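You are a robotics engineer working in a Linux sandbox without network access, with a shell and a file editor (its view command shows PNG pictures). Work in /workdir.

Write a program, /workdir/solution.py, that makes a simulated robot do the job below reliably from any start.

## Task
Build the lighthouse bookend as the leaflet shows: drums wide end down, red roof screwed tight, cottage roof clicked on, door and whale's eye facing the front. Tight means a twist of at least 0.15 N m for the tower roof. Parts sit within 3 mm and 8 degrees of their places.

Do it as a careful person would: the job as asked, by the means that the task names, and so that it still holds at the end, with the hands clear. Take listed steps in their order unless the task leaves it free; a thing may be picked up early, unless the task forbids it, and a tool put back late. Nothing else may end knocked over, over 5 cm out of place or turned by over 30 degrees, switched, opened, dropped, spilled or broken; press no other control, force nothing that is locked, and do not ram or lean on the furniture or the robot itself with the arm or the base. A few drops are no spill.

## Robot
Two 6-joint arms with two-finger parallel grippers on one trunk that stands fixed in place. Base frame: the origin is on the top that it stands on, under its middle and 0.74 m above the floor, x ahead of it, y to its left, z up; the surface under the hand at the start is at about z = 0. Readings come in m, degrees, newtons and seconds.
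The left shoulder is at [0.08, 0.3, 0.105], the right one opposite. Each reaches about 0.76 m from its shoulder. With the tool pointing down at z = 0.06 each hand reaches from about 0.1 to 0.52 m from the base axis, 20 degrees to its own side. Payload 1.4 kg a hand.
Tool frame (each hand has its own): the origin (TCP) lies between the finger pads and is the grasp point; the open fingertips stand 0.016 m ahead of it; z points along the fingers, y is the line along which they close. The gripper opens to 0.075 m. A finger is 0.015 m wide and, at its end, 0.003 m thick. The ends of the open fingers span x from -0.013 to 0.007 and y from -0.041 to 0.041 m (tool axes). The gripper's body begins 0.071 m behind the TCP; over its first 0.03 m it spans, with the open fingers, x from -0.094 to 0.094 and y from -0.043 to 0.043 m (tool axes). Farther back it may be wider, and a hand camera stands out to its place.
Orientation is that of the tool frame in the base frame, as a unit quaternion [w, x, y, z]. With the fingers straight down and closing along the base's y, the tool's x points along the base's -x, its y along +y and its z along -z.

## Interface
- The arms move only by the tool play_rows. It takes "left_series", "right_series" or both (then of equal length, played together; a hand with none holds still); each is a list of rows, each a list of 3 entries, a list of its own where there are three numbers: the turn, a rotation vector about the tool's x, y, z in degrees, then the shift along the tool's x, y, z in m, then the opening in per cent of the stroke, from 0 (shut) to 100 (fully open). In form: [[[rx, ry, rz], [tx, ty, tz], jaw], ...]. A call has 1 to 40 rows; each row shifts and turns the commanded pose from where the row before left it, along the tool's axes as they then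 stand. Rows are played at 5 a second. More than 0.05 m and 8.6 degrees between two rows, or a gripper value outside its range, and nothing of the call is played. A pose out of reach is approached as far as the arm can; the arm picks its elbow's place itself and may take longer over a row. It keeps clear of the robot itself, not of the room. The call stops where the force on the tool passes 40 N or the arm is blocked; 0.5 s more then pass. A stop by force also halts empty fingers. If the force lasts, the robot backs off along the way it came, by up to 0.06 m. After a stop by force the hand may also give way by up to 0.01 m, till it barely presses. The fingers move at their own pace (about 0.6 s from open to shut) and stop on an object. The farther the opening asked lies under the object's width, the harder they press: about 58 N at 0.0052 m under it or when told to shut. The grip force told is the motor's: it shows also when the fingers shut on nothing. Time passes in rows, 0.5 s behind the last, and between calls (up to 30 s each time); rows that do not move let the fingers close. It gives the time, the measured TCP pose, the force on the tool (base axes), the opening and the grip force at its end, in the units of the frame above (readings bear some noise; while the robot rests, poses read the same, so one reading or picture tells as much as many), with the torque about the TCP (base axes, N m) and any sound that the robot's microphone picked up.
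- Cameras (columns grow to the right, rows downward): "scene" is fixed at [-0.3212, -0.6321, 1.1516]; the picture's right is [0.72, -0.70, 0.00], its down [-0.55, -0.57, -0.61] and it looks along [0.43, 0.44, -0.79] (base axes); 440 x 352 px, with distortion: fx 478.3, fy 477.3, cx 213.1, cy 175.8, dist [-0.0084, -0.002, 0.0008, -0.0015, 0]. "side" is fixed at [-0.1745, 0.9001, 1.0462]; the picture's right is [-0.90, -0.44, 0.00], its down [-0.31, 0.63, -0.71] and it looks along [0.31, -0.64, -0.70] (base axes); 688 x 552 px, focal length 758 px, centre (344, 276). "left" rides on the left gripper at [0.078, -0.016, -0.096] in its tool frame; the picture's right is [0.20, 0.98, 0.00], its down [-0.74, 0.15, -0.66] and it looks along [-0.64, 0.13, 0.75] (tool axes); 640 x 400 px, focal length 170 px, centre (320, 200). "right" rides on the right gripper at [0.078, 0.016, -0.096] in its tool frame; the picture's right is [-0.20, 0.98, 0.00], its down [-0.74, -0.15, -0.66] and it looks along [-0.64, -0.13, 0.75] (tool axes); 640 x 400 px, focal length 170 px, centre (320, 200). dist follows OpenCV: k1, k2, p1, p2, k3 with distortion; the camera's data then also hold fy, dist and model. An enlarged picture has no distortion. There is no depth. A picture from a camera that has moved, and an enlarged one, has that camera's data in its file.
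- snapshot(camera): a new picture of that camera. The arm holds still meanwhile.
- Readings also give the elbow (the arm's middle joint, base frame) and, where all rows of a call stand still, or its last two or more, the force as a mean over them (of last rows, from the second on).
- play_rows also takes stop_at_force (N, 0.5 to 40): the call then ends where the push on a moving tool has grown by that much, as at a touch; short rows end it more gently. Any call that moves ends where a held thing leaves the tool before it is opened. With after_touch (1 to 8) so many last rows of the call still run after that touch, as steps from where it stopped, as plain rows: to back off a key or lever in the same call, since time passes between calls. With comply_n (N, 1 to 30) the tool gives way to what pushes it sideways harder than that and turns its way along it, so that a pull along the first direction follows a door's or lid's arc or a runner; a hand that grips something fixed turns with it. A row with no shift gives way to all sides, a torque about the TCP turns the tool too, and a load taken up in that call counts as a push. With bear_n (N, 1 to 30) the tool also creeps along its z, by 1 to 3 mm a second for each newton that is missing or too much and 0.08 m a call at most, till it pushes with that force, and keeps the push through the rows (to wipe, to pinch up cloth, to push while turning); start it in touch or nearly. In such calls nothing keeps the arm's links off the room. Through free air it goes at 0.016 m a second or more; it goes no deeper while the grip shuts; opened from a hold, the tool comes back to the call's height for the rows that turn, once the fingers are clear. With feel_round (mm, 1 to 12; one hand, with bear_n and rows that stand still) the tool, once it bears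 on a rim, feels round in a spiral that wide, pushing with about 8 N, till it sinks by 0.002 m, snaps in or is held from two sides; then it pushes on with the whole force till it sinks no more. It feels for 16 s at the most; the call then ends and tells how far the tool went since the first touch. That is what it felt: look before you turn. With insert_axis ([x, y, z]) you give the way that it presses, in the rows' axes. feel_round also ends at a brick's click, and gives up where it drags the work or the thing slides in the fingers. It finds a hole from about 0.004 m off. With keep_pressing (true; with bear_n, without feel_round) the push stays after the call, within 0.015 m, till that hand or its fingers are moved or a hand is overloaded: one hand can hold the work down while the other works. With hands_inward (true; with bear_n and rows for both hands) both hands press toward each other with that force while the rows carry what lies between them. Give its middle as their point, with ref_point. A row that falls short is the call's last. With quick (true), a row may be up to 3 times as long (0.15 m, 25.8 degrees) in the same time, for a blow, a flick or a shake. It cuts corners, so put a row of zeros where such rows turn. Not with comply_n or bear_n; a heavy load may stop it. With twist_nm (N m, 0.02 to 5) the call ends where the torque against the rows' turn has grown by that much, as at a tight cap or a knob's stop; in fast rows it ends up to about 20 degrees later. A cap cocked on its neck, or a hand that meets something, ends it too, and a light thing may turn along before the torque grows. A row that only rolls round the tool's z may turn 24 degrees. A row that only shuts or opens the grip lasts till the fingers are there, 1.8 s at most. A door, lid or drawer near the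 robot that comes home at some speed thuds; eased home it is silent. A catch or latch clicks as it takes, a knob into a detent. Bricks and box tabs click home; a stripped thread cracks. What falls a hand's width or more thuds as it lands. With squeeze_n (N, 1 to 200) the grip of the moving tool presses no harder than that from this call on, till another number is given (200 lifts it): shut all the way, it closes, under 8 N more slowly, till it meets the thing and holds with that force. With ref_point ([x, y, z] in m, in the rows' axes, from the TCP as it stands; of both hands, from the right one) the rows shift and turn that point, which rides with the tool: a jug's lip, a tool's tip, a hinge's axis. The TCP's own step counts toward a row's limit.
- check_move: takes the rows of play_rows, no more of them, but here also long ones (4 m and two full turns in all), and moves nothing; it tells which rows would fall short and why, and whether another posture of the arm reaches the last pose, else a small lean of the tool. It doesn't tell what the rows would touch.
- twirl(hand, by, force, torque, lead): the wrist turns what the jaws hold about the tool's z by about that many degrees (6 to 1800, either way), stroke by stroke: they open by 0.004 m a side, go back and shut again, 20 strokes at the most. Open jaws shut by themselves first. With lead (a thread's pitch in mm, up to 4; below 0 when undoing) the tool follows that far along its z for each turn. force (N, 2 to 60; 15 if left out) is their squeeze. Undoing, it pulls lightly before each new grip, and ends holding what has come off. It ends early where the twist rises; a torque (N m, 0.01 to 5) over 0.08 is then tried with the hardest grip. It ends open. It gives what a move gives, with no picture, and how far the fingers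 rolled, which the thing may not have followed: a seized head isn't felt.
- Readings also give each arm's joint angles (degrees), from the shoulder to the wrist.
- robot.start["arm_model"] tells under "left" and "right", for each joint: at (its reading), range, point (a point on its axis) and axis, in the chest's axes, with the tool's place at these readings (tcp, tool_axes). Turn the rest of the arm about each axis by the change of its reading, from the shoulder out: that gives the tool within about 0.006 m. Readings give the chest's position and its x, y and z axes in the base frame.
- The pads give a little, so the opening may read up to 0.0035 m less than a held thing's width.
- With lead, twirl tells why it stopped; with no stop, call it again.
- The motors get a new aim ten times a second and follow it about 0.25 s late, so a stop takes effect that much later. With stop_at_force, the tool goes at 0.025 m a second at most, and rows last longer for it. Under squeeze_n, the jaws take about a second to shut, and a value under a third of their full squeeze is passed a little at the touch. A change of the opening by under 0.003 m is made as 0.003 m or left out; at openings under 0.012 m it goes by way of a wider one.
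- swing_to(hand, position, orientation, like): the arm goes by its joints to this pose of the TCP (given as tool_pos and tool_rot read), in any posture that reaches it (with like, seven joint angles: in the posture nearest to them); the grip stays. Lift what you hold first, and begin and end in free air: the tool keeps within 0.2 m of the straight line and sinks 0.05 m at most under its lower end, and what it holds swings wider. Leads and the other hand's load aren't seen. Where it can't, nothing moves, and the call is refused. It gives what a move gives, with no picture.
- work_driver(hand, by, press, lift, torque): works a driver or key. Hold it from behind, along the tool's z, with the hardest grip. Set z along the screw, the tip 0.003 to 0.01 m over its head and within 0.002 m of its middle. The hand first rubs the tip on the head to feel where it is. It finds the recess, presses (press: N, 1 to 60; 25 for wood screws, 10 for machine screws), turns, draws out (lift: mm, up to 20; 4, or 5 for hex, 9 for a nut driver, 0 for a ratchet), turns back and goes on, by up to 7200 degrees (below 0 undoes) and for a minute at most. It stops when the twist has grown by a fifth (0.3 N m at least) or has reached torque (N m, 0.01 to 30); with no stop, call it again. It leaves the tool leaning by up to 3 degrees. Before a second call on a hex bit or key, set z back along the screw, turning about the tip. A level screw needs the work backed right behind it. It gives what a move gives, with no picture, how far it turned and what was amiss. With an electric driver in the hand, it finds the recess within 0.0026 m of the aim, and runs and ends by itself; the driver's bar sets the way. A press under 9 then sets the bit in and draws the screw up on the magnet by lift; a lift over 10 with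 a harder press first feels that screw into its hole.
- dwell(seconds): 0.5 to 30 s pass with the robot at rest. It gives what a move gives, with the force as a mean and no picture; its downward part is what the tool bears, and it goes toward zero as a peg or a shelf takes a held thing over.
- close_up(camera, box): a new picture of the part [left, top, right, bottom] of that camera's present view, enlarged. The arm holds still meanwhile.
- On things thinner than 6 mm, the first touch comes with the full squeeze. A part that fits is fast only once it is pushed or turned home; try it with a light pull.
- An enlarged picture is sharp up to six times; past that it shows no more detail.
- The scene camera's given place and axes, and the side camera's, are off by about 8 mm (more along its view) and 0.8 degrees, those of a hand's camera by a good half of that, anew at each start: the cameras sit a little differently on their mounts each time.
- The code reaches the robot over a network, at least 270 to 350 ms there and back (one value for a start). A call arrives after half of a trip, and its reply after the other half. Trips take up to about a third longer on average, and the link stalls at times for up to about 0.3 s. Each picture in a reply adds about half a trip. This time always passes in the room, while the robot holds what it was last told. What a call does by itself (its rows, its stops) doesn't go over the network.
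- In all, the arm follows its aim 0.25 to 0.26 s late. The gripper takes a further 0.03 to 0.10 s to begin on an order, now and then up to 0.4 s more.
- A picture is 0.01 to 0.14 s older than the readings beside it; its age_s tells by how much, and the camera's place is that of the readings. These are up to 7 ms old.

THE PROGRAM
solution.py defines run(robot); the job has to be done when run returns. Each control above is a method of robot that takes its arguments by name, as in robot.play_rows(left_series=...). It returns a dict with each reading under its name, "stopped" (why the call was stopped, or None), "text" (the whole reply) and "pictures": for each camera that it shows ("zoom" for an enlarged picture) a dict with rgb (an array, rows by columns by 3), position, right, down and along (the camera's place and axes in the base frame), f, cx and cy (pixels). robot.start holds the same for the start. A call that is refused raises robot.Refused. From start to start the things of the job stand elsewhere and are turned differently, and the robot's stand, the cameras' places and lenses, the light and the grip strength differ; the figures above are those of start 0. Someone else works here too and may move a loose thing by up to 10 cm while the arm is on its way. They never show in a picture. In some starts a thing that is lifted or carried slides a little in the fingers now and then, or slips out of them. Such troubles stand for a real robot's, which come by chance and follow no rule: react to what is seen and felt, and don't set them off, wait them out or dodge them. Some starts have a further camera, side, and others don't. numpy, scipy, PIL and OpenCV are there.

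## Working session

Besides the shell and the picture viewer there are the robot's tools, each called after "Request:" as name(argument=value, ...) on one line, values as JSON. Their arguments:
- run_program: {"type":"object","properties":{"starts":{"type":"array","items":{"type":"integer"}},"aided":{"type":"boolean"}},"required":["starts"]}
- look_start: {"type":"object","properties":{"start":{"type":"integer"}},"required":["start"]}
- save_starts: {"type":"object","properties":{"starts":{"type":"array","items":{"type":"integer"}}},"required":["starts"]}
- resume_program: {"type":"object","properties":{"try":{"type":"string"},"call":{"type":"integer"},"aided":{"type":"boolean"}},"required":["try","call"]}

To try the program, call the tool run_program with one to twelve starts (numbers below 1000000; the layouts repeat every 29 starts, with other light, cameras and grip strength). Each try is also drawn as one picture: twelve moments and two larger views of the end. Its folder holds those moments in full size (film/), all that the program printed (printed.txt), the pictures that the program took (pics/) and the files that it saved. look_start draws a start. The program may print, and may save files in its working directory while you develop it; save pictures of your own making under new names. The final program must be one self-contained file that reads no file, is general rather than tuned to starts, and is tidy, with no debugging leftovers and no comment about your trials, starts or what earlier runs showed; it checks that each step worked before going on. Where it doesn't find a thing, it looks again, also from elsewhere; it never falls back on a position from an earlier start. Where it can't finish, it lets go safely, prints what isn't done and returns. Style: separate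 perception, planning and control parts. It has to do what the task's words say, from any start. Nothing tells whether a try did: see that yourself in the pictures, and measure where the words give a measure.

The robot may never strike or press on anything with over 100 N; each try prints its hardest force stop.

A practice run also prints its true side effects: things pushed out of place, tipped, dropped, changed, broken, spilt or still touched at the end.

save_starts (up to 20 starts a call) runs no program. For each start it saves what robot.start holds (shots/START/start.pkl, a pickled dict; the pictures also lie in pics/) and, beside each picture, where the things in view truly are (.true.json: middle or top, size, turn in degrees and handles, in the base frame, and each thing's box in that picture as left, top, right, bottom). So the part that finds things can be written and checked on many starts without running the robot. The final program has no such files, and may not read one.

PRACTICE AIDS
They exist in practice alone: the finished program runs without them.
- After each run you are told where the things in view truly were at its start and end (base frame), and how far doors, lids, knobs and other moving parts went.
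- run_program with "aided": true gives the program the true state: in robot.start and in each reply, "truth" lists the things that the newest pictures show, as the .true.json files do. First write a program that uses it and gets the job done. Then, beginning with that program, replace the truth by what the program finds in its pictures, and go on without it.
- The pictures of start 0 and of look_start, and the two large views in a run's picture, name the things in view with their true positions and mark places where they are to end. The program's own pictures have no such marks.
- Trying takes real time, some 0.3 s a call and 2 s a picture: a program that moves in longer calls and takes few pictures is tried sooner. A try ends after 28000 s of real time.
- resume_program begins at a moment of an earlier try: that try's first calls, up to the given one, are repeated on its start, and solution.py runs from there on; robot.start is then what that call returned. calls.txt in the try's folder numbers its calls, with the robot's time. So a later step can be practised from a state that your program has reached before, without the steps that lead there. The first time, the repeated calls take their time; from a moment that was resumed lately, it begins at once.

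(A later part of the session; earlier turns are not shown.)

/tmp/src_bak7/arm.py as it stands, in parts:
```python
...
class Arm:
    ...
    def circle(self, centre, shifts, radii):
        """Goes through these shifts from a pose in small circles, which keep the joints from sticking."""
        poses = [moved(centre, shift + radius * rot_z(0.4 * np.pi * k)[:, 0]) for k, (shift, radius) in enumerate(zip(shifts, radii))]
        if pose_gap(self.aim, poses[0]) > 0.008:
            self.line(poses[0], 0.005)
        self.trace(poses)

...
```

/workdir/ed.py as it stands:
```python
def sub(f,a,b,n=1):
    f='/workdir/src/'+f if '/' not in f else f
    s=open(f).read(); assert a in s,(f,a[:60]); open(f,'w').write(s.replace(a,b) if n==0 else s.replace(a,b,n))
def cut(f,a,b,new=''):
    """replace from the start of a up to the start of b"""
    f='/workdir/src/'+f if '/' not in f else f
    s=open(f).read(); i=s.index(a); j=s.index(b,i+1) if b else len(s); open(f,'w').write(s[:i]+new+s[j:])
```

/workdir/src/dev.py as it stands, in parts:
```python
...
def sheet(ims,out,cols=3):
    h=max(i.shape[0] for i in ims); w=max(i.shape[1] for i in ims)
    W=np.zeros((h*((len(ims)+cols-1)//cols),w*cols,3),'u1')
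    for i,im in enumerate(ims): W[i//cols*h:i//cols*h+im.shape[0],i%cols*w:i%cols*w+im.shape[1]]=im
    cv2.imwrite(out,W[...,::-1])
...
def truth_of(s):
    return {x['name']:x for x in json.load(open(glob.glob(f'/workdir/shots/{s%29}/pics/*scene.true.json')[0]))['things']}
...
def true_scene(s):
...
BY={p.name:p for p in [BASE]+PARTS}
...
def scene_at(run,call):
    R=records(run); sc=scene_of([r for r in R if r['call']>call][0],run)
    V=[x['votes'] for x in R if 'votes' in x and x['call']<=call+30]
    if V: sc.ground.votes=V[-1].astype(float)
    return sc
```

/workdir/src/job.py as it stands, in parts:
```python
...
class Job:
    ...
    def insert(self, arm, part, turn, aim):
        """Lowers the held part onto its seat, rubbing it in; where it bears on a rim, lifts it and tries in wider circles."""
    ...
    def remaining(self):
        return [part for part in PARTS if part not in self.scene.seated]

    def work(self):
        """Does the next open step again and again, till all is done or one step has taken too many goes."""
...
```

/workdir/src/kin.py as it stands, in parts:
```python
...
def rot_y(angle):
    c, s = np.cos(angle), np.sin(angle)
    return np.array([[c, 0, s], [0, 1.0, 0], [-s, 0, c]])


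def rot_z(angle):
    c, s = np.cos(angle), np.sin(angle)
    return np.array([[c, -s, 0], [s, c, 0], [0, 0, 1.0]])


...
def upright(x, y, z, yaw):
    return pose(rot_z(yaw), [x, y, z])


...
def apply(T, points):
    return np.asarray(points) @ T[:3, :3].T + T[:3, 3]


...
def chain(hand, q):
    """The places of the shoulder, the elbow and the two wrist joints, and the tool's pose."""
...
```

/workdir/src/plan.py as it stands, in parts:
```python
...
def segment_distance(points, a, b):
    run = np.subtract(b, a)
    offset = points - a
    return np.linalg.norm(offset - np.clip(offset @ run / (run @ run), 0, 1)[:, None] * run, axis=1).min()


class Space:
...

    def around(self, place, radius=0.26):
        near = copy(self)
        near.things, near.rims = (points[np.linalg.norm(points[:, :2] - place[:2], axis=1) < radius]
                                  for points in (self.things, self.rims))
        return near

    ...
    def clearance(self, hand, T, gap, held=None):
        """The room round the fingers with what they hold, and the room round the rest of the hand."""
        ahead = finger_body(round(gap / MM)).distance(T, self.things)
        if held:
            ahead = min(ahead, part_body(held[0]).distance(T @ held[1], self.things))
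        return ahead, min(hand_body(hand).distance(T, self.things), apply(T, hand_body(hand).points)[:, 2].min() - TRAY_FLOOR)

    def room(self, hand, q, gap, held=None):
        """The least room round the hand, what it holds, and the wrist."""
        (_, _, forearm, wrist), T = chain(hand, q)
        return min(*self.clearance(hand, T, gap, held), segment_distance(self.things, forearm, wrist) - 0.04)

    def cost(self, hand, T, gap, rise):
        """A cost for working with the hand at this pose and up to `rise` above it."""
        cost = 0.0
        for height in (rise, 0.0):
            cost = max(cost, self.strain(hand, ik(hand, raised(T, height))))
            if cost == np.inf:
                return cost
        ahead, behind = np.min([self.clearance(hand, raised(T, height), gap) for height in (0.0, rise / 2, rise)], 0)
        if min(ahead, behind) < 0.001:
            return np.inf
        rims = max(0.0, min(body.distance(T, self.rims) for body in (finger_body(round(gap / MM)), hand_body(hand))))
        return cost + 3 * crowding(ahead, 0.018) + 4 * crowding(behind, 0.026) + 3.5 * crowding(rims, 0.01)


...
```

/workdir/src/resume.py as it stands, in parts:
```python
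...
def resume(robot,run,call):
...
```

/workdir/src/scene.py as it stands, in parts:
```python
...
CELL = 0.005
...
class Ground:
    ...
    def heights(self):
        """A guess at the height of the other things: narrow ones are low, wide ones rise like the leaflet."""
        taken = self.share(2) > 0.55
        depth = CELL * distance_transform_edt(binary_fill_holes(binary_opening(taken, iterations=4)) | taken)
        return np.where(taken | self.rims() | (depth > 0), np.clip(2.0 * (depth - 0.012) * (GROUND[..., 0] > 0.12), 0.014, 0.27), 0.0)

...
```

View /tmp/m.png

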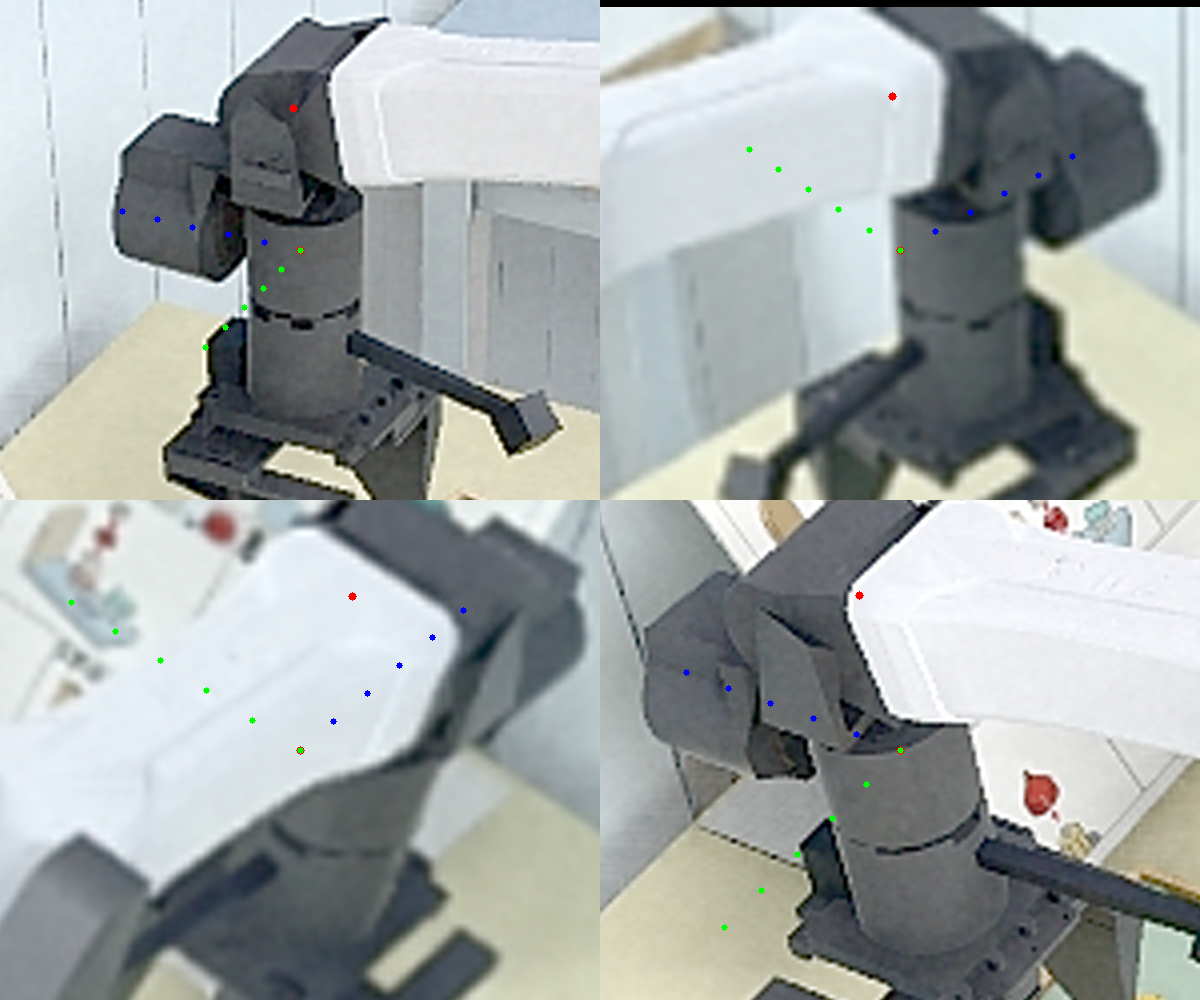

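```bash
cd /workdir; cat src/scene.py
```

```text
from calib import *
from log import *  # DEV
from scipy.ndimage import binary_fill_holes, binary_opening, distance_transform_edt, label

CELL = 0.005
GROUND = np.stack(np.meshgrid(np.arange(-0.02, 0.7, CELL), np.arange(-0.66, 0.86, CELL), indexing='ij'), -1)


def best_fit(fits):
    return max(fits, key=lambda fit: fit.quality, default=Fit(np.eye(4)))


def merit_of(fit):
    """How much a sighting is worth: near ones and sure ones count for more."""
    return fit.quality - 0.6 * np.linalg.norm(fit.T[:3, 3]) - 0.3 * (not fit.sure)


def polish(fit_from, starts, shift, turn, enough=0.85):
    """The best fit from these starts and, failing a good one, from poses round the best."""
    best = Fit(starts[0]) if starts else Fit(np.eye(4))
    for T in starts:
        if best.quality < enough:
            best = best_fit([best, fit_from(T)])
    centre = best.T
    for k, angle in enumerate(np.array([0, 4, 2, 6, 1, 5, 3, 7]) * np.pi / 4):
        if shift and 0.25 < best.quality < enough:
            start = centre @ upright(shift * np.cos(angle), shift * np.sin(angle), 0, turn * (k % 3 - 1))
            best = best_fit([best, fit_from(start)])
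    return best


def door_side(T, picture, others):
    """The cottage's pose or that pose turned half round, whichever has the door where the picture shows it.

    Gives None where the picture shows neither long wall well enough to tell."""
    facing = T if inv(T)[1, 3] < 0 else T @ pose(rot_z(np.pi))
    marks = apply(facing, [(x, -0.016, z) for x in (-0.013, -0.002, 0.002, 0.013) for z in (0.013, 0.017)])
    uv = picture.project(marks)
    shown = picture.inside(uv) & (cast_all(others, unit(marks))[0] > np.linalg.norm(marks, axis=1))
    if shown.sum() < 4 or unit(marks.mean(0)) @ facing[:3, 1] < 0.17:
        return None
    white = picture.likeness(uv[shown], 'white').mean()
    return facing if white < 0.3 else facing @ pose(rot_z(np.pi)) if white > 0.6 else None


class View:
    """What one hand's camera shows while the arm rests: the whole picture, and close-ups on demand."""

    def __init__(self, robot, hand, gap, scene):
        self.robot, self.hand, self.scene = robot, hand, scene
        self.fingers, self.base = finger_shape(round(gap / MM)), None
        data = robot.snapshot(camera=hand)['pictures'][hand]
        if hand not in scene.tints:
            scene.tints[hand] = table_tint(data['rgb'][:240, :, :3].astype(np.float32))
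        self.wide = self.picture(data)
        self.reading = camera_of(data) @ inv(scene.calibration.mounts[hand])
        record(self, gap)  # DEV

    def picture(self, data):
        return Picture(data['rgb'][..., :3], data['f'], [data['cx'] - 0.5, data['cy'] - 0.5], self.scene.tints[self.hand])

    @property
    def camera(self):
        return self.scene.calibration.camera(self.hand, self.reading)

    @property
    def tool(self):
        """The tool's pose in the camera."""
        return inv(self.scene.calibration.mount(self.hand))

    def shows(self, T, point, border=6):
        seen = apply(T, point)
        return bool(seen[2] > 0.03 and self.wide.inside(self.wide.project(seen), border))

    def zoom(self, seen, margin):
        """A close-up of these points (in the camera's axes) with a margin in metres round them."""
        uv = np.clip(self.wide.project(seen), 0, self.wide.size)
        span = np.ptp(uv, axis=0) + 2 * margin * self.wide.f / max(np.median(seen[:, 2]), 0.05)
        size = np.rint(self.wide.size * np.clip((span / self.wide.size).max(), 1 / 6, 1))
        self.last = self.wide  # DEV
        if size[0] > 0.75 * self.wide.size[0]:
            return self.wide
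        corner = np.clip(np.rint((uv.min(0) + uv.max(0) - size) / 2), 0, self.wide.size - size)
        box = [int(v) for v in (*corner, *(corner + size))]
        picture = self.picture(self.robot.close_up(camera=self.hand, box=box)['pictures']['zoom'])
        self.last = picture  # DEV
        return picture

    def own(self, but=()):
        """The fingers and what they hold, posed in the camera."""
        part, grasp = self.scene.held.get(self.hand, (None, None))
        return [(self.fingers, self.tool)] + ([(part.shape, self.tool @ grasp)] if part and part.whole not in but else [])

    def others(self, but=(), near=None):
        """The fingers and the known things, posed in the camera; with `near`, only parts that lie close to that place."""
        back, things = inv(self.camera), self.own(but)
        for part, T in self.scene.poses.items():
            if part.whole not in but and (near is None or part is BASE or np.linalg.norm(T[:2, 3] - near[:2]) < 0.1):
                things.append((part.shape, back @ T))
        return things


class Ground:
    """Which cells of the table top were seen bare, and which showed something that is no part of the kit."""

    def __init__(self):
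        self.votes = np.zeros((3, *GROUND.shape[:2]))

    def see(self, view):
        seen = apply(inv(view.camera), at_height(GROUND, 0.004))
        uv, far = view.wide.project(seen), np.linalg.norm(seen, axis=2)
        shown = view.wide.open_at(uv, view.wide.cover(view.others(), grow=3)) & (seen[..., 2] > 0.03)
        table, tray = (view.wide.likeness(uv[shown], name) for name in ('table', 'tray'))
        self.votes[:, shown] += np.array([table, tray, 1 - np.maximum(table, tray)]) * (0.2 / far[shown]) ** 5

    def share(self, *kinds):
        return self.votes[list(kinds)].sum(0) / (self.votes.sum(0) + 1e-4)

    def trays(self):
        """The cells of the trays' floors, also under what stands on them."""
        floors, count = label(binary_opening(self.share(1) > 0.5, iterations=2))
        mask = np.zeros(floors.shape, np.uint8)
        for k in range(1, count + 1):
            cells = np.argwhere(floors == k)[:, ::-1]
            if len(cells) * CELL ** 2 > 0.03:
                corners = cv2.boxPoints(cv2.minAreaRect(cells.astype(np.float32)))
                cv2.fillConvexPoly(mask, np.rint(corners).astype(np.int32), 1)
        return mask > 0

    def rims(self):
        """The cells just round the trays' floors."""
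        outside = CELL * distance_transform_edt(~self.trays())
        return (outside > 0) & (outside < 0.008)

    def heights(self):
        """A guess at the height of the other things: narrow ones are low, wide ones rise like the leaflet."""
        taken = self.share(2) > 0.55
        depth = CELL * distance_transform_edt(binary_fill_holes(binary_opening(taken, iterations=4)) | taken)
        return np.where(taken | self.rims() | (depth > 0), np.clip(2.0 * (depth - 0.012) * (GROUND[..., 0] > 0.12), 0.014, 0.27), 0.0)

    def room(self):
        """For each cell, how far the bare, level ground reaches round it, and its height."""
        bare = (self.share(0, 1) > 0.5) & ~self.rims()
        return CELL * distance_transform_edt(bare), TRAY_FLOOR * self.trays()


class Scene:
    """What is known of the table top, and the ways of finding it out."""

    def __init__(self, start):
        self.reply = start
        self.calibration = Calibration(start)
        self.ground = Ground()
        self.tints = {}
        self.poses = {}
        self.merit = {}
        self.sightings = {}
        self.unsure = set()
        self.lost_at = {}
        self.calibrated = set()
        self.held = {}
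        self.seated = []
        self.clicked = False

    def set_base(self, T):
        self.poses[BASE] = T
        for part in self.seated:
            self.poses[part] = T @ part.seat

    def set_seated(self, part):
        self.forget(self.form(part))
        self.seated.append(part)
        self.set_base(self.poses[BASE])

    def set_place(self, part, T):
        self.forget(self.form(part.whole))
        self.poses[part] = upright(*T[:3, 3], yaw_of(T) if part.turns else 0.0)

    def form(self, part):
        """The way in which the part is known to rest; upright, where nothing is known."""
        return next((form for form in part.forms if form in self.poses), part)

    def knows(self, part):
        return self.form(part) in self.poses and self.form(part) not in self.unsure

    def level(self, xy):
        """The height of the ground at these places: the cottage's top, the deck, or between the table and a tray's floor."""
        if BASE not in self.poses:
            return 0.004
        local = apply(inv(self.poses[BASE]), at_height(xy, 0.0))[..., :2]
        on_cottage = (np.abs(local - PEGS) < 0.012).all(-1) & (COTTAGE in self.seated)
        return np.select([on_cottage, (np.abs(local) < [0.112, 0.06]).all(-1)], [COTTAGE_ROOF.seat[2, 3], DECK], 0.004)

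    def calibrate_fingers(self, view):
        """Finds where the camera sits on the hand from the fingers in its picture."""
        picture = view.zoom(apply(view.tool, [[0.006, -0.05, 0.016], [0.006, 0.05, 0.016], [0.006, 0, -0.035]]), 0.012)
        ahead = np.array([0, 0, 1.0])
        poses = [pose(None, ahead * d) @ view.tool for d in (-0.01, -0.005, 0, 0.005, 0.01)]
        fit = best_fit(fit_shape(view.fingers, view.tool, spread(*[0.004] * 3, *[0.006] * 3), [picture], 0.005, start=T)
                       for T in search(view.fingers, poses, picture, 0.016, ahead)[:3])
        return fit.found > 0.6 and self.calibration.see_fingers(view.hand, fit)

    def candidates(self, part, view, cover):
        """Places on the table at which the picture has the part's colour with bare ground round it, best first."""
        picture, back = view.wide, inv(view.camera)
        places = at_height(GROUND[::2, ::2], DECK) if part is BASE else at_height(GROUND, self.level(GROUND) + part.height / 2)
        places = places.reshape(-1, 3)
        seen = apply(back, places)
        uv = picture.project(seen)
        keep = picture.open_at(uv, cover) & (seen[:, 2] > 0.03) & (np.linalg.norm(seen, axis=1) < 0.75)
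        places = places[keep][picture.likeness(uv[keep], *part.colours) > 0.5]
        away = places - view.camera[:3, 3]
        circle = at_height(np.array([(np.cos(a), np.sin(a)) for a in np.arange(12) * np.pi / 6]), 0.0)
        inner, outer = {BASE: (0.035, 0.14), WHALE: (0.01, 0.05)}.get(part, (0.5 * part.radius, 1.3 * part.radius + 0.003))
        lean = at_height(away[:, :2] / -away[:, 2:] * min(part.height, 0.03) / 2, 0.0)
        stretch = (at_height(unit(away[:, :2]), 0.0) @ circle.T)[..., None] * lean[:, None]
        shares = []
        for ring, materials in ((places[:, None] + inner * circle, part.colours),
                                (places[:, None] + outer * circle + stretch, ['table', 'tray'] + ['sea'] * (part in self.lost_at))):
            uv = picture.project(apply(back, ring))
            shares.append(np.where(picture.open_at(uv, cover), picture.likeness(uv, *materials), 0.45).mean(1))
        score, found = shares[0] ** 2 * (0.2 + 0.8 * shares[1]), []
        score[shares[1] < 0.58 * (part is WHALE)] = 0
        while len(found) < 3 and len(score) and score.max() > 0.3:
            found.append(places[score.argmax()])
            score[np.linalg.norm(places - found[-1], axis=1) < 1.2 * part.radius] = 0
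        return found

    def fit_base(self, view, poses, reach, detail):
        """The best fit of the base, with what is built on it, within `reach` of these poses (in the camera)."""
        shape, rodless = built_shape(tuple(self.seated)), built_shape(tuple(self.seated), rod=False)
        others, doubt = view.others(but=[BASE, *self.seated]), self.calibration.doubt(view.hand, view.reading)
        if reach > 0.02:
            poses = search(shape, poses, view.wide, reach, inv(view.camera)[:3, 2], view.own())[:3]
        pictures = [view.zoom(apply(T, BASE.shape.points), 0.02) for T in poses[:1]]

        def fit_from(T):
            carry = adjoint(inv(T))
            covariance = carry @ doubt @ carry.T + spread(0, 0, 6 * reach, reach, reach, 0)
            rough = fit_shape(rodless, T, covariance, pictures, min(reach, 0.016), others, finish=0.003).T
            return fit_shape(shape, T, covariance, pictures + detail, 0.003, others, start=rough)

        return polish(fit_from, poses, 0.009, 0.0, 0.78)

    def find_base(self, view, detail=()):
        """Looks for the base near its last place and, failing that, all over the picture. `detail` are close-ups."""
        back, calibration = inv(view.camera), self.calibration
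        fit = Fit(np.eye(4))
        if BASE in self.poses:
            for reach in (0.008, 0.04):
                if fit.quality < 0.7:
                    fit = best_fit([fit, self.fit_base(view, [back @ self.poses[BASE]], reach, list(detail))])
        if fit.quality < 0.7:
            for place in self.candidates(BASE, view, view.wide.cover(view.own()))[:2]:
                poses = [back @ upright(*place[:2], 0, yaw) for yaw in np.arange(30) * np.pi / 15]
                fit = best_fit([fit, self.fit_base(view, poses, 0.07, [])])
        world = view.camera @ fit.T
        view.basefit = fit  # DEV
        if fit.quality < 0.62 or fit.count < 80 or world[2, 2] < 0.98 or abs(world[2, 3]) > 0.06:
            return None
        if BASE not in self.poses or not calibration.see_base(view.hand, view.reading, fit):
            if fit.quality < 0.72:
                return None
            log('  base put anew', BASE in self.poses and mm(inv(self.poses[BASE]) @ world))  # DEV
            calibration.put_base(world)
            calibration.see_base(view.hand, view.reading, fit)
        sighting(view, BASE, fit)  # DEV
        self.calibrated.add(view.hand)
        view.base = fit.T
        self.set_base(calibration.base())
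        for part in self.sightings:
            self.poses[part] = self.place_of(part)
        return fit

    def fit_part(self, part, view, place, reach, yaws=None):
        """Fits a part that rests in this form within `reach` of a place.

        The fit is not sure where the cottage's door can't be told, or where the whale, seen edge-on, may be any strip of wood."""
        back, others = inv(view.camera), view.others(but=[part.whole], near=place)
        if yaws is None or not part.turns:
            yaws = np.arange(24 // part.turns if part.turns else 1) * np.pi / 12
        poses = [back @ upright(*place, a) for a in yaws]
        picture = view.zoom(apply(poses[0], part.shape.points), reach + 0.005 * bool(part.turns))
        covariance = spread(0.03, 0.03, 0.3 if part.turns else 0.001, 0.02, 0.02, 0.015)

        def fit_from(T):
            fit = fit_shape(part.shape, T, covariance, [picture], 0.005, others)
            world = view.camera @ fit.T
            standing = abs(world[2, 3] - self.level(world[:2, 3])) < 0.02 and world[2, 2] > 0.98
            return fit if standing else Fit(T)

        shapes = [part.shape, WHALE_IN_STAND] if part is WHALE else [part.shape]
        starts = [T for shape in shapes for T in search(shape, poses, picture, reach, back[:3, 2], others)[:3]]
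        near = np.linalg.norm(poses[0][:3, 3]) < 0.25
        fit = polish(fit_from, starts, 0.005 * near, 0.12 * bool(part.turns))
        if part is WHALE and 0.3 < fit.quality < 0.92:
            fit = best_fit([fit, polish(fit_from, [fit.T @ upright(x, 0, 0, np.pi) for x in (0.005, -0.005, -0.012)], 0.0, 0.0)])
            fit.sure = fit.quality > 0.85 or abs(unit(fit.T[:3, 3]) @ fit.T[:3, 1]) > 0.22
        if part is COTTAGE and fit.quality:
            turned = door_side(fit.T, picture, others)
            fit = fit_shape(part.shape, fit.T if turned is None else turned, covariance, [picture], 0.001, others)
            fit.sure = turned is not None
        keep('look ' + part.name, picture, [(part.shape, fit.T), (view.fingers, view.tool)]) if near else 0  # DEV
        fit.part, fit.quality = part, fit.quality * (1.0 if part is part.whole else 0.95)
        return fit

    def fit_forms(self, part, view, place, reach):
        """The best fit of a part near a place: upright or, if it may have fallen, in any of its forms."""
        fits = [self.fit_part(form, view, place, reach) for form in (part.forms if part in self.lost_at else [part])]
        if len(fits) > 1: log('  forms', part.name, np.linalg.norm(place - view.camera[:3, 3]), np.array([fit.quality for fit in fits]))  # DEV
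        return best_fit(fits)

    def note(self, view, fit):
        """Takes a sighting as the part's place, in the old one's stead."""
        part, T, world = fit.part, fit.T, view.camera @ fit.T
        if self.form(part.whole) is not part:
            self.forget(self.form(part.whole))
        sighting(view, part, fit)  # DEV
        if part in self.poses and (part.turns == 2 or not fit.sure):
            change = inv(self.poses[part]) @ world
            T = T @ pose(rot_z(np.pi)) if change[0, 0] < 0 else T
            fit.sure |= part not in self.unsure and np.linalg.norm(change[:2, 3]) < 0.03 and abs(change[0, 0]) > 0.95
        self.unsure = self.unsure - {part} if fit.sure else self.unsure | {part}
        self.sightings[part], self.merit[part] = (view.hand, view.reading, T), merit_of(fit)
        self.poses[part] = self.place_of(part)

    def offer(self, view, fit):
        """Notes a sighting unless a better one is known for that part or for that spot."""
        if fit.quality < 0.5:
            return
        fit.sure &= fit.quality > 0.62
        known, place = self.form(fit.part.whole), (view.camera @ fit.T)[:2, 3]
        rivals = [other for other in self.sightings if other is not known and np.linalg.norm(self.poses[other][:2, 3] - place) < 0.02]
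        if all(self.merit.get(other, -1) < merit_of(fit) for other in [known, *rivals]):
            for other in rivals:
                self.forget(other)
            self.note(view, fit)

    def place_of(self, part):
        """Where a sighting puts the part. From afar its size tells the distance less well than the table's plane."""
        hand, reading, T = self.sightings[part]
        camera = self.calibration.camera(hand, reading)
        eye, middle = camera[:3, 3], apply(camera @ T, part.middle)
        if np.linalg.norm(T[:3, 3]) > 0.25:
            middle = eye + (middle - eye) * (eye[2] - self.level(middle[:2]) - part.middle[2]) / (eye[2] - middle[2])
        return upright(*(middle - part.middle), yaw_of(camera @ T) if part.turns else 0.0)

    def forget(self, part):
        for record in (self.poses, self.merit, self.sightings):
            record.pop(part, None)

    def lose(self, part, place):
        """Notes that a part is missing from about this place. Till it is in a hand again, it may have fallen."""
        self.forget(part)
        self.lost_at[part.whole] = place

    def find_again(self, part, view, reach):
        """Looks closely for a part where it was last seen. Tells whether it is there, in this form."""
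        P = self.poses[part]
        fit = self.fit_part(part, view, P[:3, 3], reach, yaw_of(P) + np.array([0, -0.25, 0.25]))
        if (fit.quality < 0.75 and part.turns) or part.whole in self.lost_at:
            fit = best_fit([fit, self.fit_forms(part.whole, view, P[:3, 3], reach)])
        log('  look', part.name, part.whole.forms.index(fit.part), fit.quality, fit.sure, mm(inv(P) @ view.camera @ fit.T), tru(part.name))  # DEV
        if fit.quality > 0.6:
            self.note(view, fit)
        return fit.quality > 0.6 and fit.part is part

    def fit_near(self, part, view, T):
        """Fits a part that lies about at T in the camera, or has slid from there. Gives the fit and the close-up."""
        picture, others = view.zoom(apply(T, part.shape.points), 0.014), view.others(but=[part.whole])
        covariance = spread(0.08, 0.08, 0.08 if part.turns else 0.001, 0.005, 0.005, 0.005)
        fits = [fit_shape(part.shape, T, covariance, [picture], reach, others) for reach in (0.001, 0.004)]
        for wide in (1, 2):
            if max(fit.match for fit in fits) < (0.92 if wide == 1 else 0.55):
                steps, pinch = wide * np.arange(-12, 13), T[:3, :3].T @ view.tool[:3, 1]
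                shifts = np.array([(x, 0, z) for x in steps for z in steps]) * 0.00075 @ view.tool[:3, :3].T
                poses = [T @ pose(None, part.middle) @ pose(rot(0.04 * step * pinch)) @ pose(None, -part.middle) for step in steps[5:-5]]
                fits += [fit_shape(part.shape, start, covariance, [picture], 0.001 * wide, others)
                         for start in comb(part.shape, poses, shifts, picture, others)[:4]]
        fit = max(fits, key=lambda fit: fit.match - 3 * pose_gap(T, fit.T))
        keep('near ' + part.name, picture, [(part.shape, fit.T), (view.fingers, view.tool)])  # DEV
        log('  near', part.name, fit.match, fit.colour, mm(inv(T) @ fit.T))  # DEV
        return fit, picture

    def off_seat(self, part, view):
        """How far a part that should be on its seat is off it, or None where this view doesn't show it there."""
        if view.base is None:
            self.find_base(view)
        if view.base is None or not view.shows(view.base @ part.seat, part.middle):
            log('  SEAT not shown', part.name, view.basefit.quality)  # DEV
            return None
        seat = view.base @ part.seat
        fit, picture = self.fit_near(part, view, seat)
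        turned = door_side(fit.T, picture, view.others(but=[part])) if part is COTTAGE else None
        log('  SEAT', part.name, view.basefit.quality, fit.quality, mm(inv(seat) @ fit.T), tru(part.name))  # DEV
        return inv(seat) @ (fit.T if turned is None else turned) if fit.quality > 0.55 else None

    def see_held(self, view):
        """Measures how the part lies in the fingers. Gives the close-up, or None where it doesn't show the part."""
        part, grasp = self.held[view.hand]
        fit, picture = self.fit_near(part, view, view.tool @ grasp)
        if fit.match < 0.5:
            return None
        self.held[view.hand] = (part, inv(view.tool) @ fit.T)
        return picture

    def see_offered(self, view, P, gap):
        """Finds the part that the other hand holds out, about at pose P and with this gap. Gives its pose, or None."""
        form, grasp = self.held[OTHER[view.hand]]
        part, T = form.whole, inv(view.camera) @ P
        picture, giver = view.zoom(apply(T, part.shape.points), 0.022), inv(grasp @ form.frame)
        covariance = spread(0.05, 0.05, 0.05 if part.turns else 0.001, 0.01, 0.01, 0.01)
        both = Shape(part.shape.solids + [solid.placed(giver) for solid in finger_shape(round(gap / MM)).solids])

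        def fit_from(start):
            start = fit_shape(both, T, covariance, [picture], 0.005, view.own(), start=start).T
            return fit_shape(part.shape, T, covariance, [picture], 0.002, view.own() + [(finger_shape(round(gap / MM)), start @ giver)], start)

        fit = polish(fit_from, [T] + search(both, [T], picture, 0.018, unit(T[:3, 3]), view.own()), 0.005, 0.0)
        keep('offered ' + part.name, picture, [(both, fit.T), (view.fingers, view.tool)])  # DEV
        log('  offered', part.name, fit.match, fit.colour, mm(inv(T) @ fit.T))  # DEV
        return view.camera @ fit.T if fit.match > 0.5 else None

    def find_parts(self, view, parts):
        """Looks for these parts all over the picture; for those that may have fallen, on the deck too."""
        loose = [part for part in PARTS if part not in self.seated]
        covers = [view.wide.cover(view.others(but=loose + [BASE] * deck)) for deck in (False, True)]
        for part in parts:
            if part in self.unsure and part in self.poses and view.shows(inv(view.camera) @ self.poses[part], part.middle):
                fit = self.fit_part(part, view, self.poses[part][:3, 3], 0.015)
                if fit.sure and fit.quality > 0.6:
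                    self.note(view, fit)
            for place in self.candidates(part, view, covers[part in self.lost_at]):
                far = np.linalg.norm(place - view.camera[:3, 3])
                taken = [other for other, T in self.poses.items()
                         if np.linalg.norm(T[:2, 3] - place[:2]) < 0.02 and self.merit.get(other, 0) > 0.45]
                if not taken and self.merit.get(self.form(part), -1) < 0.8 - 0.6 * far:
                    reach = 0.03 if part is WHALE or part in self.lost_at else 0.015
                    self.offer(view, self.fit_forms(part, view, place - part.middle, reach))
```

```bash
cd /workdir && grep -n "chain(\|clearance(" src/*.py | grep -v "^src/dev\|arm0"; cat src/calib.py; cat t_plan.py
```

```text
src/kin.py:111:def chain(hand, q):
src/kin.py:122:    return chain(hand, q)[1]
src/plan.py:14:RESTING = {hand: chain(other, PARKED[other])[0][:2] for hand, other in (HANDS, HANDS[::-1])}
src/plan.py:145:        (shoulder, elbow, _, _), T = chain(hand, q)
src/plan.py:154:    def clearance(self, hand, T, gap, held=None):
src/plan.py:163:        (_, _, forearm, wrist), T = chain(hand, q)
src/plan.py:164:        return min(*self.clearance(hand, T, gap, held), segment_distance(self.things, forearm, wrist) - 0.04)
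src/plan.py:173:        ahead, behind = np.min([self.clearance(hand, raised(T, height), gap) for height in (0.0, rise / 2, rise)], 0)
from vis import *


def sag(q):
    """How far the joints give under the arm's weight without showing it."""
    return np.array([0, 0.011 * np.sin(q[1]), 0, 0, 0, 0])


class Calibration:
    """A Kalman filter over each arm's errors (joint offsets, a shift, the camera's mount) and the place of the base.

    The readings are true to a few millimetres in the middle of the work space, so most of the shift follows from the offsets.
    """

    OWN = {'left': slice(0, 15), 'right': slice(15, 30)}
    MIDDLE = ik('left', pose(tool_rot(0, 0), [0.34, 0.3, 0.06]))
    SLACK = spread(*[0.0055] * 3, *[0.002] * 3)

    def __init__(self, start):
        arm = [0.02, 0.02, 0.025, 0.05, 0.035, 0.04] + [0.0035] * 3 + [0.006] * 3 + [0.005] * 3
        self.state, self.covariance = np.zeros(33), spread(*arm, *arm, 1.0, 1.0, 1.0)
        self.mounts = {hand: inv(reading_of(start, hand)) @ camera_of(start['pictures'][hand]) for hand in HANDS}

    def errors(self, hand, state=None):
        offsets, shift, mount = np.split((self.state if state is None else state)[self.OWN[hand]], [6, 9])
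        return offsets, shift + (fk(hand, self.MIDDLE) - fk(hand, self.MIDDLE + offsets))[:3, 3], mount

    def posture(self, hand, reading, state=None):
        """The true posture in which the tool's pose reads so."""
        offsets, shift, _ = self.errors(hand, state)
        q = ik(hand, moved(reading, shift)) + offsets
        return q + sag(q)

    def readings(self, hand, postures):
        """What the tool's pose reads in these true postures."""
        offsets, shift, _ = self.errors(hand)
        return [moved(fk(hand, q - sag(q) - offsets), -shift) for q in postures]

    def mount(self, hand, state=None):
        return nudge(self.mounts[hand], self.errors(hand, state)[2])

    def camera(self, hand, reading, state=None):
        return fk(hand, self.posture(hand, reading, state)) @ self.mount(hand, state)

    def base(self, state=None):
        x, y, yaw = (self.state if state is None else state)[30:]
        return upright(x, y, 0.0, yaw)

    def put_base(self, T):
        """Forgets the base's place, and takes it to be roughly this."""
        self.state[30:] = T[0, 3], T[1, 3], yaw_of(T)
        self.covariance[30:], self.covariance[:, 30:] = 0.0, 0.0
        self.covariance[30:, 30:] = spread(0.1, 0.1, 0.8)

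    def slope(self, predict, state):
        here = inv(predict(state))
        return np.array([twist(here @ predict(state + 1e-5 * e)) / 1e-5 for e in np.eye(len(state))]).T

    def doubt(self, hand, reading):
        """Covariance of the camera's pose, in its own axes."""
        H = self.slope(lambda state: self.camera(hand, reading, state), self.state)
        return H @ self.covariance @ H.T + self.SLACK

    def absorb(self, predict, fit, slack):
        """Takes in one fitted pose, unless it is at odds with the rest. Tells whether it did."""
        carry = adjoint(inv(fit.T))
        noise = np.linalg.inv(fit.information / 4 + np.eye(6)) + carry @ slack @ carry.T
        state = self.state
        for _ in range(3):
            H = self.slope(predict, state)
            surprise = twist(inv(predict(state)) @ fit.T) + H @ (state - self.state)
            weight = np.linalg.inv(H @ self.covariance @ H.T + noise)
            gain = self.covariance @ H.T @ weight
            state = self.state + gain @ surprise
        if surprise @ weight @ surprise > 45:
            return False
        self.state, self.covariance = state, self.covariance - gain @ H @ self.covariance
        self.covariance = (self.covariance + self.covariance.T) / 2
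        return True

    def see_base(self, hand, reading, fit):
        return self.absorb(lambda state: inv(self.camera(hand, reading, state)) @ self.base(state), fit, self.SLACK)

    def see_fingers(self, hand, fit):
        return self.absorb(lambda state: inv(self.mount(hand, state)), fit, spread(*[0.002] * 3, *[0.0007] * 3))
import sys; sys.path.insert(0,'src')
from dev import *
for s in ([int(a) for a in sys.argv[1:]] or range(29)):
    sc=true_scene(s); pl=Planner(sc); o=[]; t0=time.time()
    for p in PARTS:
        w=''
        for k in range(3):
            leg=pl.next_leg(p)
            if leg is None: w+='NONE'; break
            w+='%s%d(%.1f)'%(leg.grasp.hand[0].upper(),round(np.degrees(leg.grasp.lean)),leg.cost); sc.poses[p]=leg.goal
            if np.linalg.norm(leg.goal[:3,3]-pl.seat(p)[:3,3])<1e-3: break
            w+='>'
        sc.poses[p]=pl.seat(p); sc.seated.append(p); o.append(w)
    print(s,'%.0fs'%(time.time()-t0),' '.join(o),flush=True)
```

```bash
cd /workdir && (python t_plan.py 0 3 11 12 22 > /tmp/before.txt) ; python - <<'E'
from ed import *
sub('plan.py','''* run, axis=1).min()
''','''* run, axis=1).min(initial=1.0)
''')
sub('plan.py','''    def room(self, hand, q, gap, held=None):
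        """The least room round the hand, what it holds, and the wrist."""
        (_, _, forearm, wrist), T = chain(hand, q)
        return min(*self.clearance(hand, T, gap, held), segment_distance(self.things, forearm, wrist) - 0.04)
''','''    def wrist_room(self, hand, q):
        """The room round the wrist and round the motor that stands out from it."""
        (_, _, forearm, wrist), _ = chain(hand, q)
        motor = wrist + rot_z(q[0]) @ rot_y(q[1:4].sum()) @ UP * 0.072
        tall = self.things[self.things[:, 2] > min(forearm[2], wrist[2], motor[2]) - 0.085]
        return min(segment_distance(tall, wrist, end) for end in (forearm, motor)) - 0.043

    def room(self, hand, q, gap, held=None):
        """The least room round the hand, what it holds, and the wrist."""
        return min(*self.clearance(hand, fk(hand, q), gap, held), self.wrist_room(hand, q))
''')
sub('plan.py','''        if min(ahead, behind) < 0.001:
''','''        behind = min(behind, self.wrist_room(hand, ik(hand, T)))
        if min(ahead, behind) < 0.001:
''')
sub('plan.py','radius=0.26','radius=0.3')
E
python t_plan.py 0 3 11 12 22 > /tmp/after.txt; cat /tmp/before.txt /tmp/after.txt
```

```text
0 10s R10(1.9) R0(2.1)>L5(0.8) R10(0.8) L5(3.8)>R20(0.1) L35(0.2) L35(0.2) R25(0.1) L35(0.2) L35(0.2) L35(0.2) L35(0.2)
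3 9s L10(2.0) L0(1.0) L5(0.8) L-25(2.8) L20(0.0) L20(0.0) L20(0.1) L20(0.0) L20(0.0) L20(0.0) L20(0.0)
11 10s R25(3.1)>L5(1.7) L5(0.8) R5(0.8) L15(3.8) L20(0.0) L20(0.0) L20(0.0) L20(0.0) L20(0.1) L20(0.0) L20(0.0)
12 4s L10(1.7) L10(0.9) L10(0.8) L20(0.0) L20(0.0) L20(0.0) L20(0.0) L20(0.0) L20(0.0) L20(0.0) L20(0.0)
22 8s R10(1.8) R5(0.8) R5(0.9) R40(3.0) R30(0.1) R20(0.0) R20(0.0) R25(0.1) R20(0.1) R20(0.0) R30(0.1)
0 12s R10(1.9) R0(2.1)>L5(0.8) R10(0.8) L5(3.8)>R20(0.1) L35(0.2) L35(0.2) R25(0.1) L35(0.2) L35(0.2) L35(0.2) L35(0.2)
3 11s L10(2.0) L0(1.0) L5(0.8) L-10(3.8)>L20(0.0) L20(0.0) L20(0.0) L20(0.1) L20(0.0) L20(0.0) L20(0.0) L20(0.0)
11 12s R25(3.1)>L5(1.7) L5(0.8) R5(0.8) L15(3.8) L20(0.0) L20(0.0) L20(0.0) L20(0.0) L20(0.1) L20(0.0) L20(0.0)
12 5s L10(1.7) L10(0.9) L10(0.8) L20(0.0) L20(0.0) L20(0.0) L20(0.0) L20(0.0) L20(0.0) L20(0.0) L20(0.0)
22 10s R10(1.8) R5(0.8) R5(0.9) R40(3.0) R30(0.1) R20(0.0) R20(0.0) R25(0.1) R20(0.1) R20(0.0) R30(0.1)
```

```bash
cd /workdir && cat src/resume.py; cat h_push.py; cat h_slip.py
```

```text
from job import *
import dev
def resume(robot,run,call):
    r=[r for r in dev.records(run) if r['call']>call][0]; robot.start={**robot.start,'pictures':dev.START0['pictures']}; job=Job(robot); sc=job.scene; BY=dev.BY
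    sc.calibration.mounts=r.get('mounts') or Calibration(dev.start_of(run.split('start')[1])).mounts; dev.set_cal(sc,r['cal']); sc.tints=dict(r['tints']); sc.poses={BY[n]:T for n,T in r['poses'].items()}
    sc.held={h:(BY[n],T) for h,(n,T) in r['held'].items()}; sc.seated=[BY[n] for n in r['seated']]; sc.calibrated=set(r['calibrated']); sc.set_base(sc.poses[BASE])
    V=[x['votes'] for x in dev.records(run) if 'votes' in x and x['call']<=call+30]
    if V: sc.ground.votes=V[-1].astype(float)
    for h,a in job.arms.items():
        a.trust=0
        if h in sc.held: a.jaw=0.0
    return job
import sys; sys.path.insert(0,'/workdir/src')
from job import *
from resume import resume
def run(robot):
    robot=Spy(robot); job=resume(robot,*CASE); sc=job.scene; hand=next(iter(sc.held)); arm=job.arms[hand]; part=sc.held[hand][0]; job.mounted=set(HANDS)
    turn=yaw_of(inv(job.planner.seat(part))@arm.tool@sc.held[hand][1]); turn=round(turn/np.pi)*np.pi
    if not DROP:
        print(job.push_home(arm,part,turn,*job.measure(arm,part,turn))); return
    arm.grip(arm.gap+0.011); arm.rise(0.03); arm.grip(0); job.recover()
    for k in range(4):
        if part not in sc.seated:
            try: job.build_in(part)
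            except Setback as why: print(why); job.recover()
    print(sc.clicked,len(sc.seated))
# practice harness: the whole job, with the fingers opened at random in carries
import sys; sys.path.insert(0,'/workdir/src')
import job as J, numpy as np, log as LG
class Slippy:
    def __init__(s,r): s.r=r; s.start=r.start; s.Refused=r.Refused; s.rng=np.random.default_rng(int(r.start['pictures']['left']['rgb'].sum())+SEED); s.last=r.start; s.n=0; s.cool=0
    def __getattr__(s,n): return getattr(s.r,n)
    def play_rows(s,**k):
        key=[x for x in k if x.endswith('series')][0]; rows=k[key]; hand=key.split('_')[0]
        far=sum(np.linalg.norm(r[1]) for r in rows)
        if rows[0][2]==0 and len(k)==1 and far>0.16 and max(np.linalg.norm(r[1]) for r in rows)>0.015 and s.last[hand+'_gripper_width']>0.005:
            s.cool-=1
            if s.cool<0 and s.n<MOST and (s.rng.random()<P or (FIRST and s.n==0)):
                s.n+=1; s.cool=COOL; i=int(min(len(rows)-2,2+s.rng.exponential(4)))
                rows=rows[:i]+[[r[0],r[1],min(100.,s.last[hand+'_gripper_width']/0.00075+12)] for r in rows[i:i+3]]
                s.r.play_rows(**{key:rows}); r=s.r.play_rows(**{key:[[[0,0,0],[0,0,0],0.]]}); r['stopped']='HARNESS SLIP'; s.last=r; return r
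        s.last=s.r.play_rows(**k); return s.last
def run(robot): J.run(Slippy(robot))
```

```bash
cd /workdir && cat > h_res.py <<'E'
# practice harness: resume a logged run and build the next N parts
import sys; sys.path.insert(0,'/workdir/src')
from job import *
from resume import resume
def run(robot):
    robot=Spy(robot); job=resume(robot,*CASE); sc=job.scene; job.mounted=set(HANDS); sc.clicked=COTTAGE_ROOF in sc.seated
    todo=job.remaining()[:N]; job.remaining=lambda:[p for p in todo if p not in sc.seated]; job.tight=True; job.review=lambda:None
    job.work(); print(len(sc.seated))
E
(cat h_res.py; echo "CASE,N=('048_start98',488),1") > solution.py
```

```text
(no output)
```

Request:
resume_program(try="048_start98", call=485, aided=true)

```text
start 98: the program ran to its end; ended at 910 s after 109 calls; force stops 0; side effects: none; picture: runs/049_start98/film.png
truly, at the start (base frame, m): bookend base middle [0.248, 0.124, 0.083], turned -161.0 degrees; rock disc middle [0.172, 0.305, 0.007], turned -40.0 degrees; large red drum middle [0.288, 0.544, 0.018], turned -94.0 degrees; large white drum middle [0.281, 0.459, 0.018], turned -94.0 degrees; small red drum middle [0.275, 0.375, 0.016], turned -94.0 degrees; small white drum middle [0.218, 0.566, 0.016], turned -5.0 degrees; gallery disc middle [0.104, 0.502, 0.006], turned -6.0 degrees; lantern drum middle [0.368, 0.41, 0.016], turned -94.0 degrees; toy cottage middle [0.231, -0.076, 0.023], turned -93.0 degrees; toy whale middle [0.249, -0.133, 0.025], turned 26.0 degrees; tower roof middle [0.374, 0.496, 0.022], turned -94.0 degrees; cottage roof middle [0.359, -0.104, 0.017], turned -114.0 degrees; lighthouse bookend leaflet middle [0.611, 0.259, 0.133], turned -88.0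 degrees; island tray middle [0.307, -0.141, 0.01], turned -93.0 degrees; tower tray middle [0.281, 0.459, 0.006], turned -94.0 degrees
truly, at the end (base frame, m): bookend base middle [0.248, 0.124, 0.083], turned -161.0 degrees; rock disc middle [0.275, 0.114, 0.031], turned 139.0 degrees; large red drum middle [0.287, 0.544, 0.018], turned -94.0 degrees; large white drum middle [0.281, 0.459, 0.018], turned -94.0 degrees; small red drum middle [0.275, 0.375, 0.016], turned -94.0 degrees; small white drum middle [0.218, 0.566, 0.016], turned -5.0 degrees; gallery disc middle [0.104, 0.502, 0.006], turned -6.0 degrees; lantern drum middle [0.368, 0.41, 0.016], turned -94.0 degrees; toy cottage middle [0.194, 0.078, 0.041], turned -162.0 degrees; toy whale middle [0.196, 0.146, 0.031], turned -161.0 degrees; tower roof middle [0.374, 0.496, 0.022], turned -94.0 degrees; cottage roof middle [0.194, 0.078, 0.061], turned -161.0 degrees; island tray middle [0.307, -0.141, 0.01], turned -93.0 degrees; lighthouse bookend leaflet middle [0.611, 0.259, 0.133], turned -88.0 degrees; tower tray middle [0.281, 0.46, 0.006], turned -94.0 degrees
Setback: the fingers do not get beside the rock disc
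4
```

```bash
cd /workdir && W=170 ./lg 049_start98 | grep -v near | head -40; cat > /tmp/g.py <<'E'
import sys; sys.path.insert(0,'/workdir/src')
from dev import *
sc=scene_at('048_start98',488)
ims=[]
for s in (sc,true_scene(98)):
    h=s.ground.heights(); v=s.ground.votes/ (s.ground.votes.sum(0)+1e-4)
    im=np.stack([v[0]*200+v[2]*255,v[0]*200+v[1]*200,v[0]*120],-1); im[h>0]*=0.5
    k=14; im=cv2.resize(im.astype('u1'),None,fx=k,fy=k,interpolation=cv2.INTER_NEAREST)
    px=lambda x,y:(int(((y+.66)/CELL+.5)*k),int(((x+.02)/CELL+.5)*k))
    cv2.circle(im,px(*s.poses[BY['rock disc']][:2,3]),int(.028/CELL*k),(0,0,255),2)
    cv2.circle(im,px(.172,.305),int(.028/CELL*k),(0,255,255),1)
    T=upright(.281,.459,0,np.radians(-94)); t=truth_of(98)['tower tray']['size']
    cv2.polylines(im,[np.array([px(*apply(T,np.array([a*t[0]/2,b*t[1]/2,0]))[:2]) for a,b in ((1,1),(1,-1),(-1,-1),(-1,1))])],True,(0,255,255),1)
    a,b=px(.06,.19); ims.append(im[b:b+600,a:a+600])
sheet(ims,'/tmp/m.png',2); print(t)
E
python /tmp/g.py
```

```text
 0 0.0 PICK rock disc 0 left 15 7 4.36
 3 727.2 check left hand would fall short: row 14, 15, 16, 17 (row 14: the arm would meet the robot's body; short by 0.004 m and 0.0 degrees; no clear posture reache
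 3 727.2 PICK rock disc 0 left 20 18 4.36
 4 727.2 check left hand would fall short: row 28, 29, 30 (row 28: the arm would meet the robot's body; short by 0.02 m and 0.0 degrees; no clear posture reaches the
 4 727.2 PICK rock disc 0 left 5 17 4.65
 5 727.2 check left hand would fall short: row 29, 30, 31 (row 29: the arm would meet the robot's body; short by 0.02 m and 0.0 degrees; no clear posture reaches the
 5 727.2 PICK rock disc 0 left 20 6 4.66
 6 727.2 check left hand would fall short: row 14, 15, 16, 17 (row 14: the arm would meet the robot's body; short by 0.003 m and 0.0 degrees; no clear posture reache
 6 727.2 PICK rock disc 0 left 15 17 4.75
 7 727.2 check left hand would fall short: row 30, 31, 32 (row 30: the arm would meet the robot's body; short by 0.018 m and 0.0 degrees; no clear posture reaches th
 7 727.2 PICK rock disc 0 left 5 7 5.07
 8 727.2 check left hand would fall short: row 13, 14, 15, 16 (row 13: the arm would meet the robot's body; short by 0.004 m and 0.0 degrees; no clear posture reache
 8 727.2 PICK rock disc 0 left 10 18 5.70
 9 727.2 check left hand would fall short: row 27, 28, 29 (row 27: the arm would meet the robot's body; short by 0.019 m and 0.0 degrees; no clear posture reaches th
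 9 727.2 PICK rock disc 0 left -5 17 5.74
 10 727.2 check left hand would fall short: row 29, 30, 31 (row 29: the arm would meet the robot's body; short by 0.026 m and 0.0 degrees; no clear posture reaches th
 10 727.2 PICK rock disc 0 left -10 19 5.78
 11 727.2 check left hand would fall short: row 25, 26, 27 (row 25: the arm would meet the robot's body; short by 0.007 m and 0.0 degrees; another posture of the arm 
 11 727.2 PICK rock disc 0 left -15 3 5.87
 19 785.5 look rock disc 0 0.82 True [0.1 0.8 -0.0 deg | -4.0 3.0 -3.9 mm] true [0.172, 0.305, 0.007] -40.0
 23 789.6 look rock disc 0 0.91 True [0.1 0.8 0.0 deg | 0.2 0.1 0.1 mm] true [0.172, 0.305, 0.007] -40.0
 25 793.3 at part 9.69 [0.1 -0.4 0.1 deg | 2.5 -1.1 -9.3 mm] [ 2.2 0.6 12. ]
 25 793.3 SETBACK the fingers do not get beside the rock disc
 26 795.9 PICK rock disc 0 left -20 4 7.73
 34 809.5 look rock disc 0 0.80 True [-0.0 0.6 0.0 deg | -0.6 -0.5 0.0 mm] true [0.172, 0.305, 0.007] -40.0
 38 812.9 look rock disc 0 0.91 True [-0.0 0.8 -0.0 deg | 0.4 -0.4 -0.3 mm] true [0.172, 0.305, 0.007] -40.0
 43 820.2 at part 4.59 [0.0 -0.1 -0.3 deg | 0.6 -0.8 -4.5 mm] [ 3.9 2.5 14.7]
 44 822.2 gripped 51.80 29.10 [-0.4 1.0 -0.8 deg | 4.3 2.3 1.3 mm]
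 58 840.1 set down [0.3 0.3 0.2 deg | -0.5 -0.4 2.8 mm]
 62 843.6 look rock disc 0 0.96 True [0.0 1.4 -0.0 deg | -0.9 -0.3 -0.7 mm] true [0.131, 0.675, 0.007] -105.0
 62 843.6 PICK rock disc 0 left 20 5 0.02
 67 850.4 look rock disc 0 0.92 True [0.5 1.0 -0.0 deg | 1.1 1.7 -0.2 mm] true [0.131, 0.675, 0.007] -105.0
 71 853.4 look rock disc 0 0.96 True [0.5 1.2 -0.0 deg | 0.4 -0.1 -0.4 mm] true [0.131, 0.675, 0.007] -105.0
 76 860.7 at part 0.96 [-0.2 -0.2 0.0 deg | -0.6 0.7 0.2 mm] [0. 1.1 0.8]
 77 862.7 gripped 52.20 28.20 [-0.1 -0.3 -0.1 deg | 0.7 0.6 2.0 mm]
 80 864.9 PUT 0.01
 85 872.2 aim 0.77 [0.1 -0.4 -0.0 deg | -0.2 0.4 168.5 mm] entry 142 T [0.275, 0.114, 0.199] 139.0
 90 879.3 aim 0.81 [0.1 -0.1 -0.0 deg | 1.3 -2.1 152.2 mm] entry 142 T [0.273, 0.115, 0.183] 138.0
 94 884.2 aim 0.86 [0.2 -0.2 -0.0 deg | 1.0 -0.1 146.3 mm] entry 142 T [0.274, 0.113, 0.177] 139.0
 98 889.1 aim 0.87 [0.0 -0.3 -0.0 deg | 1.1 -0.1 144.0 mm] entry 142 T [0.274, 0.114, 0.175] 139.0
[0.27, 0.31, 0.012]
```

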